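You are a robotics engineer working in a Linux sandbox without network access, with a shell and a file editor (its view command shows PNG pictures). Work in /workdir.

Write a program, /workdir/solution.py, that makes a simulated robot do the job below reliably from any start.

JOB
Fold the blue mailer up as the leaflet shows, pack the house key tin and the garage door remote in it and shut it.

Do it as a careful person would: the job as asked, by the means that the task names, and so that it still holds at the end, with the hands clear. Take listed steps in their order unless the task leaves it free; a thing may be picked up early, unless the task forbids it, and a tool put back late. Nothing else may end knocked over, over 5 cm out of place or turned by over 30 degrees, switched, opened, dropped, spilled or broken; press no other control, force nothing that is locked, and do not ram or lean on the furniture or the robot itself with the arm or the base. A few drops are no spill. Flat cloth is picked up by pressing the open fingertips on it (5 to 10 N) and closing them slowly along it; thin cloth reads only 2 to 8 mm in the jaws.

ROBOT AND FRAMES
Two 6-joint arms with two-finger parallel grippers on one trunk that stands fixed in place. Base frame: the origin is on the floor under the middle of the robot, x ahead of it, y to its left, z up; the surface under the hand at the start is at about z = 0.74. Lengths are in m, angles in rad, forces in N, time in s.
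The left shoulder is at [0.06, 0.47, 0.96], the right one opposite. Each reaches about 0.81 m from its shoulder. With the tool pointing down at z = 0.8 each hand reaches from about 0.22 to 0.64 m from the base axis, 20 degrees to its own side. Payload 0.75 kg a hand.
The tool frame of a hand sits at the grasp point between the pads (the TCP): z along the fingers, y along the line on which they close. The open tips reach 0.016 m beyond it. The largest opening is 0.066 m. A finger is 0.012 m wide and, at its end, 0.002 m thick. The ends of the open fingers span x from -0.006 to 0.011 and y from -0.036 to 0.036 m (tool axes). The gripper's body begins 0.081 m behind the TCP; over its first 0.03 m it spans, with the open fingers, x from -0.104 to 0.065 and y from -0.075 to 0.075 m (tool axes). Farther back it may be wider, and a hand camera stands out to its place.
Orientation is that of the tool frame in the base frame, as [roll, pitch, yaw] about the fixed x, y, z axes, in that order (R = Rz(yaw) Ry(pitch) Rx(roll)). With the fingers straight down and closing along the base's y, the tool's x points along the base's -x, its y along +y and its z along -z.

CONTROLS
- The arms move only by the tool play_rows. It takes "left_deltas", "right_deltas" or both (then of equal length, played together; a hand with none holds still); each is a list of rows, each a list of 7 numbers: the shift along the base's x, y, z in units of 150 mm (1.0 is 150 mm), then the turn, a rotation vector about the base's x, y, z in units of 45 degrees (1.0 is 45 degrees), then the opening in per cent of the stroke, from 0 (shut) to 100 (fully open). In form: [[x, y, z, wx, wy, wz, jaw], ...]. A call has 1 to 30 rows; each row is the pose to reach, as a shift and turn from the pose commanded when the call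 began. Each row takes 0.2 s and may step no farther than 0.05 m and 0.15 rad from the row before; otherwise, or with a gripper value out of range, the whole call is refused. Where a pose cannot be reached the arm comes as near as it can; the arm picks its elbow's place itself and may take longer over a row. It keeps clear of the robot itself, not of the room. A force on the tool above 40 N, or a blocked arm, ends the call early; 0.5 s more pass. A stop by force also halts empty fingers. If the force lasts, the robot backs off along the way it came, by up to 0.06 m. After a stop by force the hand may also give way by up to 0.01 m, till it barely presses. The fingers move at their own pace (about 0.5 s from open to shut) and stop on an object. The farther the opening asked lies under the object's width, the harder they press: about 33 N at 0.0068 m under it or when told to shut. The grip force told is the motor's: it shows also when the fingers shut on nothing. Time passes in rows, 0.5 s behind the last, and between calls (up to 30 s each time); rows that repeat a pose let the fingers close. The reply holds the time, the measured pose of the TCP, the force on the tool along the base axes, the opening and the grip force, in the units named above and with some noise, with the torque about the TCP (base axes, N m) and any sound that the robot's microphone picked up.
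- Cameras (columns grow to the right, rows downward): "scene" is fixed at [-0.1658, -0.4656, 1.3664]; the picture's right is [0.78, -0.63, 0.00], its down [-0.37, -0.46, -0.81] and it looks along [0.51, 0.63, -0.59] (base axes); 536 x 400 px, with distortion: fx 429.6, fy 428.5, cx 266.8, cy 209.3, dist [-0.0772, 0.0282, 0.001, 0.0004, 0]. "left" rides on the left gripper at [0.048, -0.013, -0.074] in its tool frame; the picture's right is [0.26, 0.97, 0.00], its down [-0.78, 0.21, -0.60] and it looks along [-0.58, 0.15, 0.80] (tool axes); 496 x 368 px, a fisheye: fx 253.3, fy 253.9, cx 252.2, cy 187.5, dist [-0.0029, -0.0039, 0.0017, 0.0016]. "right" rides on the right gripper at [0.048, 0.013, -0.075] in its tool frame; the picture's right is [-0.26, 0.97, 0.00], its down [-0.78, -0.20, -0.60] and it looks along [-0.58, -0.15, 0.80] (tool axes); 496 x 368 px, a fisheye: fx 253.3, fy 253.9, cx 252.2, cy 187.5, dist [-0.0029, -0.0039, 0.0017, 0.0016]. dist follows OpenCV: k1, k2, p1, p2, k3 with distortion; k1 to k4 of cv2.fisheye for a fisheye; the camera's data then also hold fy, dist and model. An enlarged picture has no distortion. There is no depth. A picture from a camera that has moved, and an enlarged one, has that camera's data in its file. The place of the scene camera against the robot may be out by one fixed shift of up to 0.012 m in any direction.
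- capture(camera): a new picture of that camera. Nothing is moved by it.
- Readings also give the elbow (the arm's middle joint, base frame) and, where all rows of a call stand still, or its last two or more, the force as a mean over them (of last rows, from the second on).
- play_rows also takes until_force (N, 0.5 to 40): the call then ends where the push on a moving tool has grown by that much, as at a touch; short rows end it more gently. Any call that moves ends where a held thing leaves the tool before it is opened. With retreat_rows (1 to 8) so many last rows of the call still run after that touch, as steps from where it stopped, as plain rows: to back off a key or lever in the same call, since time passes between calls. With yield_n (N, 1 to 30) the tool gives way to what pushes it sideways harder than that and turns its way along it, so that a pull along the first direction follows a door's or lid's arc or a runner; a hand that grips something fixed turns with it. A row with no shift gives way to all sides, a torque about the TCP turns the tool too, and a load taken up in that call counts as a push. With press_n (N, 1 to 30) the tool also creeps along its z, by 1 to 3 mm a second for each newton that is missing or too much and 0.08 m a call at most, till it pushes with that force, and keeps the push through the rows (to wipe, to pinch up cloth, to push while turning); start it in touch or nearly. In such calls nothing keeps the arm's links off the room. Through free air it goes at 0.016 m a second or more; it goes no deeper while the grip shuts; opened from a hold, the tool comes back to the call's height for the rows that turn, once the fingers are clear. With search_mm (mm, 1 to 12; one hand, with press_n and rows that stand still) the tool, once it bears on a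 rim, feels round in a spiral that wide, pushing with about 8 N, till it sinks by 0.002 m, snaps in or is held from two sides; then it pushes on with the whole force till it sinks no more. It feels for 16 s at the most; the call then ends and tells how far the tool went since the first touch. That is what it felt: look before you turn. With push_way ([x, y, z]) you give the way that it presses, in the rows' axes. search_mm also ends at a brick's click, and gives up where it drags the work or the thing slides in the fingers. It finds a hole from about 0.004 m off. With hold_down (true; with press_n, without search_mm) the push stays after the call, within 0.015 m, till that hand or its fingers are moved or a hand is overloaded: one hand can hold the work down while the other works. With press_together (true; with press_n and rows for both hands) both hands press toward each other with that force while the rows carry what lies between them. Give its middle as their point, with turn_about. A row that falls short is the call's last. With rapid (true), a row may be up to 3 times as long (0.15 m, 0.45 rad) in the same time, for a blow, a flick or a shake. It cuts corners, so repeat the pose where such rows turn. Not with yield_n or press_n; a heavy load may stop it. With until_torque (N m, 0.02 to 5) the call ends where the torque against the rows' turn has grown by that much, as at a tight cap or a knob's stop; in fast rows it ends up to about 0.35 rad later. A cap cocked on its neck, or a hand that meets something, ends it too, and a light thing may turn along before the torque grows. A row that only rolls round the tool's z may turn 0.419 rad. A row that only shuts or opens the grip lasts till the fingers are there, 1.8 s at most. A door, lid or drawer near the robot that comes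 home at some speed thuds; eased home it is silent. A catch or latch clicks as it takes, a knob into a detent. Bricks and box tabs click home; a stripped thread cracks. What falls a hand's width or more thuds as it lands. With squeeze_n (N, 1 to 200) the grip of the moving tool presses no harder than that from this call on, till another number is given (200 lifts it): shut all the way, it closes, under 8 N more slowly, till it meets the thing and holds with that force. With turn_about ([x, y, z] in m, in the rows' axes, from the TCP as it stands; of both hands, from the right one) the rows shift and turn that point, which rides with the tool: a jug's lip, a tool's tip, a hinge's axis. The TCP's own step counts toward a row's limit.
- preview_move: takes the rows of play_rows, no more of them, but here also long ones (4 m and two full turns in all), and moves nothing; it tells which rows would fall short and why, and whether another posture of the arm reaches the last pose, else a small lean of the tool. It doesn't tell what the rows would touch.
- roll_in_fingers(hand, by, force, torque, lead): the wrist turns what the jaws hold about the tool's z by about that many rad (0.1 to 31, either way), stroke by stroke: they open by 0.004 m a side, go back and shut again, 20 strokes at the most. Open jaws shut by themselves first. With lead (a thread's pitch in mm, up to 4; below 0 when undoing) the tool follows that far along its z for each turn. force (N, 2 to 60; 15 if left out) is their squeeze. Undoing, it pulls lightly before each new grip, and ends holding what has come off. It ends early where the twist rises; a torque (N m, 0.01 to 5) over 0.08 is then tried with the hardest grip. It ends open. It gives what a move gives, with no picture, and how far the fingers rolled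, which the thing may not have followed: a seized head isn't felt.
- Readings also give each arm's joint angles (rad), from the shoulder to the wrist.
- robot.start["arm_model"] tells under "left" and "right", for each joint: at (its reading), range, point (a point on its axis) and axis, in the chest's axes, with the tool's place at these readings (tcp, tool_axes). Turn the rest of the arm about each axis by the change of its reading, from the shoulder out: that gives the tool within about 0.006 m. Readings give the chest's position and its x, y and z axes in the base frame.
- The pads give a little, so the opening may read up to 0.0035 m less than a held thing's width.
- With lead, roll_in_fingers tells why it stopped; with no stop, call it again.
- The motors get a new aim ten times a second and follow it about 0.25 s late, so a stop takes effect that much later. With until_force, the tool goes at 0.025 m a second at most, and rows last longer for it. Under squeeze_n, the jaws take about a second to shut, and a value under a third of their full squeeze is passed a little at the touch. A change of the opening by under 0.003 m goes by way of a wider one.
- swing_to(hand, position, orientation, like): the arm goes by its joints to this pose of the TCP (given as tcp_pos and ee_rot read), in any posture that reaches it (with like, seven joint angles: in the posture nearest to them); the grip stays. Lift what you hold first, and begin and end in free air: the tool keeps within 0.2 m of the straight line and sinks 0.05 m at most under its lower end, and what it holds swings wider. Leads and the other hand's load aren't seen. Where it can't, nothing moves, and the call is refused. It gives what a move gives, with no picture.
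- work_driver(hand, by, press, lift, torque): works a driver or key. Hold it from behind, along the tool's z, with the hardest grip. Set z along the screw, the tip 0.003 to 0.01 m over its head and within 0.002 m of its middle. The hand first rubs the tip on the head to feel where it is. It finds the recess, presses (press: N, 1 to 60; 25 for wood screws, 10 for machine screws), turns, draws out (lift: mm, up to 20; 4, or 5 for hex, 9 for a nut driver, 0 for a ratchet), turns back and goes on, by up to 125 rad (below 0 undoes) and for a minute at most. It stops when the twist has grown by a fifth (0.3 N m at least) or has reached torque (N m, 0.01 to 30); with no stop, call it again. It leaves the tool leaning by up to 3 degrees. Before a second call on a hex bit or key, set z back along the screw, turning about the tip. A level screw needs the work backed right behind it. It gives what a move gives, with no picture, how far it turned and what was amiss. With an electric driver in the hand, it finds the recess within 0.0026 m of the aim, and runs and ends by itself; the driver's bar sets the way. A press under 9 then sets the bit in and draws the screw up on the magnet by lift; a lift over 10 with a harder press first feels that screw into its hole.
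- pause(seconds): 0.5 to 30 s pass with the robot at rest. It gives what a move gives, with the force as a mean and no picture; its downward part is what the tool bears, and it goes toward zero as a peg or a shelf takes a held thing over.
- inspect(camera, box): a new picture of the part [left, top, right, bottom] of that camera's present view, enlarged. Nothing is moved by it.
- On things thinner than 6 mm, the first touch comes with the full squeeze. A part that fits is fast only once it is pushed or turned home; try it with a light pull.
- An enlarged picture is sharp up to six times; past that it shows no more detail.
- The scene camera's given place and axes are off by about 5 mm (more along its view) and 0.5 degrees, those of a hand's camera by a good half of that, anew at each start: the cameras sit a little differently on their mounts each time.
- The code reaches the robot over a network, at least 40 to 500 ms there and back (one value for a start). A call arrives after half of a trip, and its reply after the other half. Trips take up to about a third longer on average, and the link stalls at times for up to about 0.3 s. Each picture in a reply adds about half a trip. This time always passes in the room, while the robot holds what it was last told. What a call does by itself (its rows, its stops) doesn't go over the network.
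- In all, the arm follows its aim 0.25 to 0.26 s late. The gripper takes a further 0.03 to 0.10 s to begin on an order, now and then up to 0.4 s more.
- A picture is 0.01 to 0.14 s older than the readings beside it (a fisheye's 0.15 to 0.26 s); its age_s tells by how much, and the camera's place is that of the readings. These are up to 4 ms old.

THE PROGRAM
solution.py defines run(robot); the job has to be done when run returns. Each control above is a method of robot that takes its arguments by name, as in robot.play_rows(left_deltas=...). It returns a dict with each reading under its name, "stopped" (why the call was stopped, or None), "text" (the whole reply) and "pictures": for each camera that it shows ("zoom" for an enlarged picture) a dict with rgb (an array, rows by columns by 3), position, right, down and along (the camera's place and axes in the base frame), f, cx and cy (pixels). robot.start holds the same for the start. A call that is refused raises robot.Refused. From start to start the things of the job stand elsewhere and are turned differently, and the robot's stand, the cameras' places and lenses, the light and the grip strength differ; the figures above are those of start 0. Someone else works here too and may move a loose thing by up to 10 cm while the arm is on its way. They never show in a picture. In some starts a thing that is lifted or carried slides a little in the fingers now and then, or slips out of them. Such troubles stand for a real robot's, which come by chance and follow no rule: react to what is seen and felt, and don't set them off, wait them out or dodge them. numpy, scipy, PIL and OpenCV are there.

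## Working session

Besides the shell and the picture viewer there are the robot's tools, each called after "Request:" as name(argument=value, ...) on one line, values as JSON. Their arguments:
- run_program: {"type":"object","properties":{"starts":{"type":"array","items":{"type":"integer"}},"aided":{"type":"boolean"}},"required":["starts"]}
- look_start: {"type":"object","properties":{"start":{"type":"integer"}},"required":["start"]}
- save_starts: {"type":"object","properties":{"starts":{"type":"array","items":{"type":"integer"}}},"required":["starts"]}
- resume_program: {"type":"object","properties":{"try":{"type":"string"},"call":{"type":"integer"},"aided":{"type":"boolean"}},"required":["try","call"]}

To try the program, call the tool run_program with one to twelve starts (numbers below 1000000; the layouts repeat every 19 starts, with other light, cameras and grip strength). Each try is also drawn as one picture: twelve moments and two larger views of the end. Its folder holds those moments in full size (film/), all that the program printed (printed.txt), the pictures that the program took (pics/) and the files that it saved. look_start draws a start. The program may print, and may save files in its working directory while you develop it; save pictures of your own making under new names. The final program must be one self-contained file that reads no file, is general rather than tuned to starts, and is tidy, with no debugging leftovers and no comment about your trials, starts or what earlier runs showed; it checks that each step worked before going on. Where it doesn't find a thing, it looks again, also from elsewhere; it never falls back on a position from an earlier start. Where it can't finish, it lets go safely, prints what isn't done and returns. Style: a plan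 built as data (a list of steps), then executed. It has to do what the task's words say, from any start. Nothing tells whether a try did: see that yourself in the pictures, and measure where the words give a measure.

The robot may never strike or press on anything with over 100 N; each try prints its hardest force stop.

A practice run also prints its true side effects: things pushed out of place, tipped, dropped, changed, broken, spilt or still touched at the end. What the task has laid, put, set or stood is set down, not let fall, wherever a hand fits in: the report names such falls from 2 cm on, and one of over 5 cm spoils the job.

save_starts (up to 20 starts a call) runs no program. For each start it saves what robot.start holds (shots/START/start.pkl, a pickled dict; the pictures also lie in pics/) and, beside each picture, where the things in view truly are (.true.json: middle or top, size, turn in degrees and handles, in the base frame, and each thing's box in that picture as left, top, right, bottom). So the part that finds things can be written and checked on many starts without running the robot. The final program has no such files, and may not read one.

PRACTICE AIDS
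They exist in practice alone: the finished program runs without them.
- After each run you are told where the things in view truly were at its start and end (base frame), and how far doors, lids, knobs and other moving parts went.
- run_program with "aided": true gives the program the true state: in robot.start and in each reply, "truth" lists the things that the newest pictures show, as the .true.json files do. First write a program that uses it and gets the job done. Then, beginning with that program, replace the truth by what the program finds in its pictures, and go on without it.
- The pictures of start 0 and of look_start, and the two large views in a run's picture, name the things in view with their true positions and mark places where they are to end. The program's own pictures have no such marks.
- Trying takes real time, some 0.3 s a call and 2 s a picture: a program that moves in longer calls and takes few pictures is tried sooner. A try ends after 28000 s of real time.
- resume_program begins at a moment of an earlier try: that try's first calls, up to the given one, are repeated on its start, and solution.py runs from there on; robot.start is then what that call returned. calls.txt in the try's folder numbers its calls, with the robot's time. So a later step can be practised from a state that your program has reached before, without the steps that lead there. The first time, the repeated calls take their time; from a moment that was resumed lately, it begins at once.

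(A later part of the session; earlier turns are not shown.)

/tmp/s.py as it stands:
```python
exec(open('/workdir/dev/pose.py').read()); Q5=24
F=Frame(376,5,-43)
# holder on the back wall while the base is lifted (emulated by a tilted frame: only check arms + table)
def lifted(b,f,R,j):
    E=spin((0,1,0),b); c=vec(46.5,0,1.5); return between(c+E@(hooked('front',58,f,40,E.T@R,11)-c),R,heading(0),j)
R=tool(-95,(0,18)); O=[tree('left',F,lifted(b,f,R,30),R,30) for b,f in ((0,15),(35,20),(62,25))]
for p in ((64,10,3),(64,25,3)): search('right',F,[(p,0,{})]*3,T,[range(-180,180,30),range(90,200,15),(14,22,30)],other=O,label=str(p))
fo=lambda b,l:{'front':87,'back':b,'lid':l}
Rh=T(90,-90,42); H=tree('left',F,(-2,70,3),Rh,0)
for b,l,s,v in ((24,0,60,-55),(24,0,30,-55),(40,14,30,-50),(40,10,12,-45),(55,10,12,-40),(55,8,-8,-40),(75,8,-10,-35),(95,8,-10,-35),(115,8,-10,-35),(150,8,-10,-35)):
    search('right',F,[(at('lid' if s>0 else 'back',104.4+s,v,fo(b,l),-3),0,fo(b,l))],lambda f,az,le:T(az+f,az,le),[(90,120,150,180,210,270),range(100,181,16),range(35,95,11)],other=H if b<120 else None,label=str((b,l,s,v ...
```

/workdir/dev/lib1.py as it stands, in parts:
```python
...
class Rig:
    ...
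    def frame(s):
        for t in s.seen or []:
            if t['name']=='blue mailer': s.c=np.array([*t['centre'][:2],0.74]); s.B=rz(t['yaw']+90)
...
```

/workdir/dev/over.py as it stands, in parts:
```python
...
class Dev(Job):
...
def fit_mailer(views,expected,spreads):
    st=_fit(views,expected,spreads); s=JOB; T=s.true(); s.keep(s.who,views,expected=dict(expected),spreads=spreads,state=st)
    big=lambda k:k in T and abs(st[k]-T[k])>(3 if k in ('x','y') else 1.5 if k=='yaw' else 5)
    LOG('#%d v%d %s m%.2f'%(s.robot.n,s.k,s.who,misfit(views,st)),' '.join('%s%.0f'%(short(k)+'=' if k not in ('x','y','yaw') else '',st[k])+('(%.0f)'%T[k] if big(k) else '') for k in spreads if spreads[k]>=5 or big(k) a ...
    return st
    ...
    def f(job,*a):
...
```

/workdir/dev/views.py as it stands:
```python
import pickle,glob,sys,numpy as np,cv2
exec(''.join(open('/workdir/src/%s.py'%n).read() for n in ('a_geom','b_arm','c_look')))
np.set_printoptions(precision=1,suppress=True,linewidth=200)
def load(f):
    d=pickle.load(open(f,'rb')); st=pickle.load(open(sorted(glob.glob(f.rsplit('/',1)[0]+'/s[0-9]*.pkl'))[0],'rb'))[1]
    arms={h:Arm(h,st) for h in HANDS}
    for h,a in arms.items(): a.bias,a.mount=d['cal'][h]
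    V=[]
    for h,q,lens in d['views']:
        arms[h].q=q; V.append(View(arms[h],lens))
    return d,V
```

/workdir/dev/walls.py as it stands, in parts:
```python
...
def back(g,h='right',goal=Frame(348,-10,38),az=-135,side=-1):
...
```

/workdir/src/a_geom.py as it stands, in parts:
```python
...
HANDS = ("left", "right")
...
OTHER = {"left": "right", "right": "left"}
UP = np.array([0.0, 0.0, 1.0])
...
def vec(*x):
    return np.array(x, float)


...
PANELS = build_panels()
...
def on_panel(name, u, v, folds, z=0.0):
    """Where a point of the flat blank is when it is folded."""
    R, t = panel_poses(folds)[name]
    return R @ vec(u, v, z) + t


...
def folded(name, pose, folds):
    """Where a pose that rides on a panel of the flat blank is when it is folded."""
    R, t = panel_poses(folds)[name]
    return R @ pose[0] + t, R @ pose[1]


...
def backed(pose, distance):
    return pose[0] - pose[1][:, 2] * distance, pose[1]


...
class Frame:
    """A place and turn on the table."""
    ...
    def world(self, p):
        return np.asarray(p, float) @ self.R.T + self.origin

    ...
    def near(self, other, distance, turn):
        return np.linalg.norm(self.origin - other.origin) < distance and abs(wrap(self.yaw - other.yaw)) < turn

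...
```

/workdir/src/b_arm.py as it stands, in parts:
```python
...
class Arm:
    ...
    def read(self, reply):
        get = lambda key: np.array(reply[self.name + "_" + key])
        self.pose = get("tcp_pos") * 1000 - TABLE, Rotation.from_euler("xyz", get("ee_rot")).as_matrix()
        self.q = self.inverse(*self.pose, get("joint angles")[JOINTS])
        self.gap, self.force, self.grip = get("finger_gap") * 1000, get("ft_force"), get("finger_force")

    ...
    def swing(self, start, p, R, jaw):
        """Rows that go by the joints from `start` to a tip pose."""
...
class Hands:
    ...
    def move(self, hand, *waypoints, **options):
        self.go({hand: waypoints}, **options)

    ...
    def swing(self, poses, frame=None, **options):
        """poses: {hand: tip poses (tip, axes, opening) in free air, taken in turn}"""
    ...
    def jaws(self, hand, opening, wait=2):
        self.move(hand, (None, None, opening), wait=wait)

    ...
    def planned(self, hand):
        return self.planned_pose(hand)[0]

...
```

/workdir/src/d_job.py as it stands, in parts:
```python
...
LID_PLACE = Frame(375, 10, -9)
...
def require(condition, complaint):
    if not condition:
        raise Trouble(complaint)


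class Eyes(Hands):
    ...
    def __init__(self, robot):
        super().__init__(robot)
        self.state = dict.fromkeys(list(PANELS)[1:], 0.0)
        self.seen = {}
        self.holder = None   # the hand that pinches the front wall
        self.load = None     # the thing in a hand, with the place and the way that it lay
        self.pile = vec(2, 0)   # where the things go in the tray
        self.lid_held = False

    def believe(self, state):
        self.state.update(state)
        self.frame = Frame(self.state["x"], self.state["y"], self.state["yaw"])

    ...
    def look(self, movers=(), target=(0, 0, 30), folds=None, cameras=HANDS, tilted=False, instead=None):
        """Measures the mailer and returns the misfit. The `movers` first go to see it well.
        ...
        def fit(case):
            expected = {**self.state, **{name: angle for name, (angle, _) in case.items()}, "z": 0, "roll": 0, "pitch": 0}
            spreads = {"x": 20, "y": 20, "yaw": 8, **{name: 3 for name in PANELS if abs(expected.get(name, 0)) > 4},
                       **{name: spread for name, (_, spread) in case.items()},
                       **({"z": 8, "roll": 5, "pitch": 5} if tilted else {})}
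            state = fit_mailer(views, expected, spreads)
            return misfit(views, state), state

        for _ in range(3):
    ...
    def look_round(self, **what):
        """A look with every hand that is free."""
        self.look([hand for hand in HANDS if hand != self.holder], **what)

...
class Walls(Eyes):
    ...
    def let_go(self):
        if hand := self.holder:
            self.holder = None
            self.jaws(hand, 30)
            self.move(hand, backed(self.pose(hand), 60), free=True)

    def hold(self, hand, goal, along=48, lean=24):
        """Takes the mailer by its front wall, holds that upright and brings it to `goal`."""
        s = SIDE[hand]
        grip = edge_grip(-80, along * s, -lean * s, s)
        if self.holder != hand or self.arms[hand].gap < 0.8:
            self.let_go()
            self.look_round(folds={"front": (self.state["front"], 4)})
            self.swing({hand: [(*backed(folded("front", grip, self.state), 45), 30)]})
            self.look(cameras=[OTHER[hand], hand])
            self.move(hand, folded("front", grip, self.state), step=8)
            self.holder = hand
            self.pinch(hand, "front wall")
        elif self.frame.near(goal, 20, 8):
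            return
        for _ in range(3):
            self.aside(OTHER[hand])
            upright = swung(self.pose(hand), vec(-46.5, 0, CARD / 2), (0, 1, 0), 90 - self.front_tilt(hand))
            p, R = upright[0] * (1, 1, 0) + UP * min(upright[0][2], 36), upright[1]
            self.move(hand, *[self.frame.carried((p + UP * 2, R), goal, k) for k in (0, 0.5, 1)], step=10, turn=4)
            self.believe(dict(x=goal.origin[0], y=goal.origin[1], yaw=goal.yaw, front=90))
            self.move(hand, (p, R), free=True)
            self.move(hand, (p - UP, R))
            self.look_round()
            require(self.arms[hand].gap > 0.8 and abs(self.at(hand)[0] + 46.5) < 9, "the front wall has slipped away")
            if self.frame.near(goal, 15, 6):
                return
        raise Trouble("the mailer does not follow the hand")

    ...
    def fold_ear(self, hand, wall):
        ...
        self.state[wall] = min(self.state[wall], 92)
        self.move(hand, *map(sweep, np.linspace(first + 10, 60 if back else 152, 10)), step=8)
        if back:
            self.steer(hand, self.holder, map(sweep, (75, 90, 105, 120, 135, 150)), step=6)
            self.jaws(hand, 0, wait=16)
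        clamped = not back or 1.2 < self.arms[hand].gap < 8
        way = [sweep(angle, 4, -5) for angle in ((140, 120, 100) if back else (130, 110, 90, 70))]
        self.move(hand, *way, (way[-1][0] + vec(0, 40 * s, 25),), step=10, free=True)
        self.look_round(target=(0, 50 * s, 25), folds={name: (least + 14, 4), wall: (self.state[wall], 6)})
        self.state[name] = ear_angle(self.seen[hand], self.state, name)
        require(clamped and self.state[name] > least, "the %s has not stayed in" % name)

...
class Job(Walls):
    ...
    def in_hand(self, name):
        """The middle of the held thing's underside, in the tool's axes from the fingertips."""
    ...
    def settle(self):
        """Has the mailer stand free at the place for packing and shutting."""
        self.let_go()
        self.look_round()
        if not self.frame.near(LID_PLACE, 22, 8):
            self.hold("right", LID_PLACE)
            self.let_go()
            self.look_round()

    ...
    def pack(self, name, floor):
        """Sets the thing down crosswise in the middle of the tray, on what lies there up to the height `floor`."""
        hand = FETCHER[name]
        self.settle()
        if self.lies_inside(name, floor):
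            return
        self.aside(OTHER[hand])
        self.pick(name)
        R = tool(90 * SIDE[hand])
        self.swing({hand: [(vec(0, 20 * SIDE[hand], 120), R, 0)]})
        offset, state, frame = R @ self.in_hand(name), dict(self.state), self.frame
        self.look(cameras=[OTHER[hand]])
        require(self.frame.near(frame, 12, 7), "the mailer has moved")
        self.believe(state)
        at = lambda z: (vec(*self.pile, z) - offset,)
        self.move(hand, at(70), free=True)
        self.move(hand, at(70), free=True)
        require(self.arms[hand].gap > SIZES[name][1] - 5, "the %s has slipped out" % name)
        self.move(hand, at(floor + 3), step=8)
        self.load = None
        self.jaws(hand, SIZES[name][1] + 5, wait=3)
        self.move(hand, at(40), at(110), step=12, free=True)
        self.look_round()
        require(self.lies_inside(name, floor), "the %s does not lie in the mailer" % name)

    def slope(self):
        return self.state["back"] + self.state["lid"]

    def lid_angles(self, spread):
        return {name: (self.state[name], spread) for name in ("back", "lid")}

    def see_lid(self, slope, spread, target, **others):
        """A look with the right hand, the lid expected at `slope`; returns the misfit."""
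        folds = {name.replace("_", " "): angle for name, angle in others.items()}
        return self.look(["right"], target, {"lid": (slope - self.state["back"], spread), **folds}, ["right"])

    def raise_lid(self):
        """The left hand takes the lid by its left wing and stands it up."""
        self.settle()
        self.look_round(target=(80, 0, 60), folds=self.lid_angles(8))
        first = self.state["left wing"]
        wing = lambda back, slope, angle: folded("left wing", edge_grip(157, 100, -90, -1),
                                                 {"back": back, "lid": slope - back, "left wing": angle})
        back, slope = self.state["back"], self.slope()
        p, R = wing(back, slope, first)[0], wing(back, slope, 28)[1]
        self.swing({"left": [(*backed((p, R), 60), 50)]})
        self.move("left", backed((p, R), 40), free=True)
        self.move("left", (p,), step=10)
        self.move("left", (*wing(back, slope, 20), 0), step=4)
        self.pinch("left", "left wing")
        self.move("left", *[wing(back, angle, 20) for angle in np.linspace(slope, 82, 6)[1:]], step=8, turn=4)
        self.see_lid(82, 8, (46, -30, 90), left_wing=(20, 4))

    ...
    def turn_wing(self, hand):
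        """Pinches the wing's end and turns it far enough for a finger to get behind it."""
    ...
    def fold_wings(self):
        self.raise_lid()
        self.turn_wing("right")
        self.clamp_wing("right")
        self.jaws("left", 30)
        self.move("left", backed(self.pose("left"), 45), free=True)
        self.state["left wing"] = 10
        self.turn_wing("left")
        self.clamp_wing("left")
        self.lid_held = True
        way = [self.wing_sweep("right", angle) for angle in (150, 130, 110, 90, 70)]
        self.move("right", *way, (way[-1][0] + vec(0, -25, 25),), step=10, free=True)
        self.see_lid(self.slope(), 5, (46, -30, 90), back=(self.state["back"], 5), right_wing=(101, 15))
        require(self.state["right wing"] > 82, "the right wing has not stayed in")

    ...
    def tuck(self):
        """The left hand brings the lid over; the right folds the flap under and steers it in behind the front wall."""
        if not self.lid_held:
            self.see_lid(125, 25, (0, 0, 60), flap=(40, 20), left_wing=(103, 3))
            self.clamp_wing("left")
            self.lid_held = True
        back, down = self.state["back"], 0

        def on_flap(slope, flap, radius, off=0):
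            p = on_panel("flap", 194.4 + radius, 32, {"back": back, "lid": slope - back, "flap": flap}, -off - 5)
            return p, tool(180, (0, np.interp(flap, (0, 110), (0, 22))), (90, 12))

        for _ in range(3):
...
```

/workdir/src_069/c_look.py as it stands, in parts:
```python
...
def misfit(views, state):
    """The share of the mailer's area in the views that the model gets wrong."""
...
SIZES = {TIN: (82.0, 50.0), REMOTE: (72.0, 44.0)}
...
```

View /workdir/pics/m0.png

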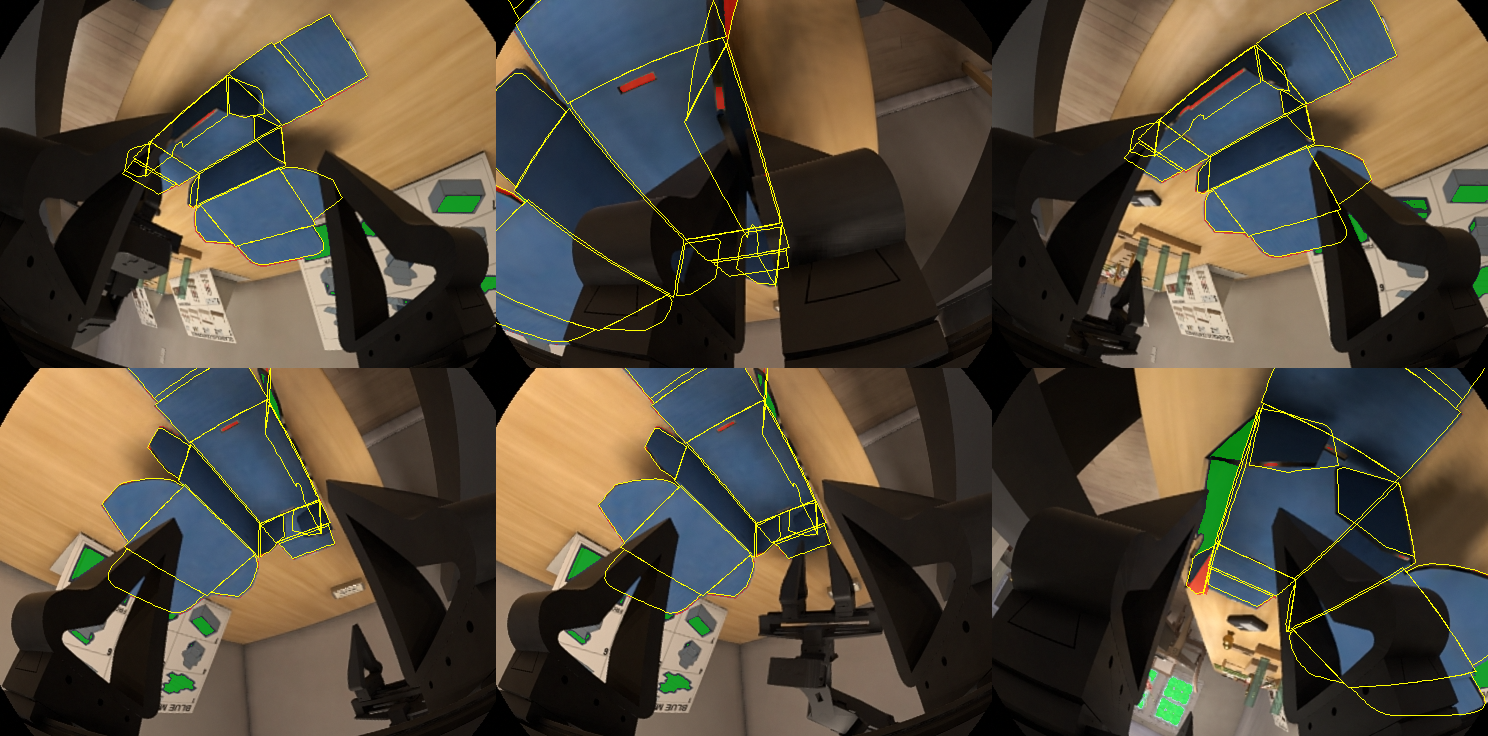

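```bash
cd /workdir; cat > /tmp/t2.py <<'E'
exec(open('/workdir/dev/views.py').read())
import pickle
from multiprocessing import Pool
def job(r):
    out=[r[-7:]]
    fs=sorted(glob.glob(r+'/v*.pkl'))
    for a,b in zip(fs,fs[1:]):
        if a.endswith('hold.pkl') and b.endswith('hold.pkl'):
            d0=pickle.load(open(a,'rb'))
            if d0['spreads'].get('front')!=4: continue
            d,V=load(b); T=d['truth']
            st=fit_mailer(V,{**d['expected'],'front':84},{**d['spreads'],'front':6})
            tip=lambda s:(Frame(s['x'],s['y'],s['yaw']).world(on_panel('front',-95,0,s)))
            out.append('%.0f(%.0f)'%(st['front'],T.get('front',0)))
    return ' '.join(out)
print(*Pool(4).map(job,sorted(glob.glob('/workdir/runs/0[67][90]_start*'))[-20:]),sep=' ; ')
E
python3 /tmp/t2.py
```

```text
_start0 ; start10 84(84) 90(87) 94(90) ; start12 84(81) 90(88) 97(90) ; start13 ; start15 83(85) 89(87) 96(91) ; start17 84(86) 89(87) 94(90) ; start18 83(85) 90(87) 94(90) ; _start3 85(83) 86(83) 86(83) 95(90) ; _start6 83(86) 91(87) 91(87) 95(90) ; _start8 86(82) 86(84) 96(90) ; start19 82(84) 88(85) 95(90) ; start20 82(85) 89(86) 94(90) ; start21 86(83) 89(86) 94(90) ; start23 82(78) 87(85) 95(91) ; start24 83(86) 90(89) 94(90) ; start26 84(86) 89(87) 94(90) ; start28 82(82) 90(89) 96(91) ; start32 86(88) 89(88) 95(90) ; start33 82(81) 86(83) 75(73) ; start35 81(83) 89(86) 95(91)
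```

```bash
cd /workdir; cat > dev/ed.py <<'E'
A,B,C,D=['/workdir/src/%s.py'%n for n in ('a_geom','b_arm','c_look','d_job')]; O='/workdir/dev/over.py'
def sub(f,a,b,n=1):
    s=open(f).read(); assert s.count(a)>=1,(f,a[:60]); assert n==0 or s.count(a)==n,(a[:60],s.count(a)); open(f,'w').write(s.replace(a,b))
def between(f,a,b,new):
    s=open(f).read(); i=s.index(a); j=s.index(b,i); open(f,'w').write(s[:i]+new+s[j:])
E
python3 - <<'E'
exec(open('/workdir/dev/ed.py').read())
sub(D,'''            state = fit_mailer(views, expected, spreads)
            return misfit(views, state), state
''','''            state = fit_mailer(views, expected, spreads)
            return misfit(views, state), {key: state[key] for key in state if key in case or key not in PANELS}
''')
sub(D,'''            self.look_round(folds={"front": (self.state["front"], 4)})
            self.swing({hand: [(*backed(folded("front", grip, self.state), 45), 30)]})
            self.look(cameras=[OTHER[hand], hand])
''','''            self.state["front"] = 84
            self.look_round()
            self.swing({hand: [(*backed(folded("front", grip, self.state), 45), 36)]})
            self.look(cameras=[OTHER[hand], hand], folds={"front": (84, 6)})
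''')
sub(D,'''        self.look_round(target=(0, 50 * s, 25), folds={name: (least + 14, 4), wall: (self.state[wall], 6)})''',
'''        self.look_round(target=(0, 50 * s, 25), folds={name: (least + 14, 4), "back": (self.state["back"], 3 + 3 * back)})''')
sub(D,'''        self.let_go()
        self.look_round()
        if not self.frame.near(LID_PLACE, 22, 8):
''','''        self.let_go()
        self.look_round(folds={"front": (88, 6), "lid": (self.state["lid"], 6)})
        if not self.frame.near(LID_PLACE, 22, 8) or self.state["front"] < 87:
''')
sub(D,'''"""Has the mailer stand free at the place for packing and shutting."""''','''"""Has the mailer stand free, its front wall upright, at the place for packing and shutting."""''')
between(D,'''        offset, state, frame = R @''','''        self.look_round()
        require(self.lies_inside''','''        offset, frame = R @ self.in_hand(name), self.frame
        self.look()
        if self.frame.near(frame, 6, 4):
            self.believe(dict(x=frame.origin[0], y=frame.origin[1], yaw=frame.yaw))
        at = lambda z: (vec(*self.pile, z) - offset, R)
        self.move(hand, at(70), free=True)
        self.move(hand, at(70), free=True)
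        require(self.arms[hand].gap > SIZES[name][1] - 5, "the %s has slipped out" % name)
        self.move(hand, at(np.clip(17 + offset[2], floor + 3, floor + 7)), step=8)   # lower, the fingers splay the walls
        self.load = None
        self.jaws(hand, self.arms[hand].gap + 4, wait=4)
        self.move(hand, (self.planned(hand) + UP * 25,), step=6)
        self.move(hand, at(110), step=12, free=True)
''')
sub(D,'self.pile = vec(2, 0)','self.pile = vec(3, 0)')
sub(D,'''    def raise_lid(self):
        """The left hand takes the lid by its left wing and stands it up."""
        self.settle()
        self.look_round(target=(80, 0, 60), folds=self.lid_angles(8))
''','''    def find_lid(self):
        """Measures the lid, its wings and its flap after they have been let go and have sprung back."""
        self.see_lid(self.slope() - 28, 25, (20, 0, 70), flap=(min(self.state["flap"], 50), 15),
                     **{side + "_wing": (min(self.state[side + " wing"], 103), 12) for side in HANDS})

    def raise_lid(self):
        """The left hand takes the lid by its left wing and stands it up."""
        self.settle()
        self.look_round(target=(80, 0, 60), folds={"back": (85, 4), "lid": (self.slope() - 85, 8)})
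''')
between(D,'    def lid_angles(','    def see_lid(','')
sub(D,'''        self.raise_lid()
        self.turn_wing("right")
''','''        if self.slope() > 70:
            self.find_lid()
            if self.state["left wing"] > 40 and self.state["right wing"] > 82:
                return
        self.raise_lid()
        if self.state["right wing"] < 40:
            self.turn_wing("right")
''')
sub(D,'''            self.see_lid(125, 25, (0, 0, 60), flap=(40, 20), left_wing=(103, 3))
''','''            self.find_lid()
''')
E
./mk "EACH=('tuck','shut')" TRIES=2; python3 dev/dry.py 2>&1 | sed -n '/== 4/,$p' | cut -c1-220; rm -f dev.txt; grep -n "def tuck" -A6 src/d_job.py
```

```text
== 4 fold_back
== 5 fold_ear
== 6 fold_ear
== 7 fold_ear
== 8 fold_ear
== 9 fold_side
#176 seat:1132 (10 rows)  l.d405/r.wrist=-2@9
#177 seat:1135 (3 rows)  l.d405/r.wrist=-2@1
#178 seat:1136 (6 rows)  r.d405/flap=3@1 l.d405/r.wrist=-2@1
#180 seat:1132 (10 rows)  l.d405/r.wrist=-2@9
#181 seat:1135 (3 rows)  l.d405/r.wrist=-2@1
#182 seat:1136 (6 rows)  r.d405/flap=3@1 l.d405/r.wrist=-2@1
#184 seat:1132 (10 rows)  l.d405/r.wrist=-2@9
#185 seat:1135 (3 rows)  l.d405/r.wrist=-2@1
#186 seat:1136 (6 rows)  r.d405/flap=3@1 l.d405/r.wrist=-2@1
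== 10 fold_side
#213 seat:1132 (10 rows)  l.wrist/r.d405=1@9
#214 seat:1135 (3 rows)  l.wrist/r.d405=1@1
#215 seat:1136 (6 rows)  l.d405/flap=3@1 l.wrist/r.d405=0@1
#217 seat:1132 (10 rows)  l.wrist/r.d405=1@9
#218 seat:1135 (3 rows)  l.wrist/r.d405=1@1
#219 seat:1136 (6 rows)  l.d405/flap=3@1 l.wrist/r.d405=0@1
#221 seat:1132 (10 rows)  l.wrist/r.d405=1@9
#222 seat:1135 (3 rows)  l.wrist/r.d405=1@1
#223 seat:1136 (6 rows)  l.d405/flap=3@1 l.wrist/r.d405=0@1
== 11 pack
== 12 pack
== 13 fold_wings
flip [  8.  30.   0. 110. -98. -86.  48.]
== 14 tuck
#311 steer:377 (2 rows)  r.bar/flap=4@2
#312 steer:377 (2 rows)  r.bar/flap=-1@2
#313 tuck:1360 (14 rows)  r.bar/flap=-1@5
#314 tuck:1364 (8 rows)  r.bar/flap=4@1
== 15 shut
time 713 s, 324 calls
594:    def tuck(self):
595-        """The left hand brings the lid over; the right folds the flap under and steers it in behind the front wall."""
596-        if not self.lid_held:
597-            self.find_lid()
598-            self.clamp_wing("left")
599-            self.lid_held = True
600-        back, down = self.state["back"], 0
```

```bash
cd /workdir && ls && wc -l src/*.py solution.py
```

```text
dev
mk
pics
runs
shots
solution.py
src
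src_065
src_066
src_068
src_069
start0
   193 src/a_geom.py
   259 src/b_arm.py
   292 src/c_look.py
   701 src/d_job.py
  1563 solution.py
  3008 total
```

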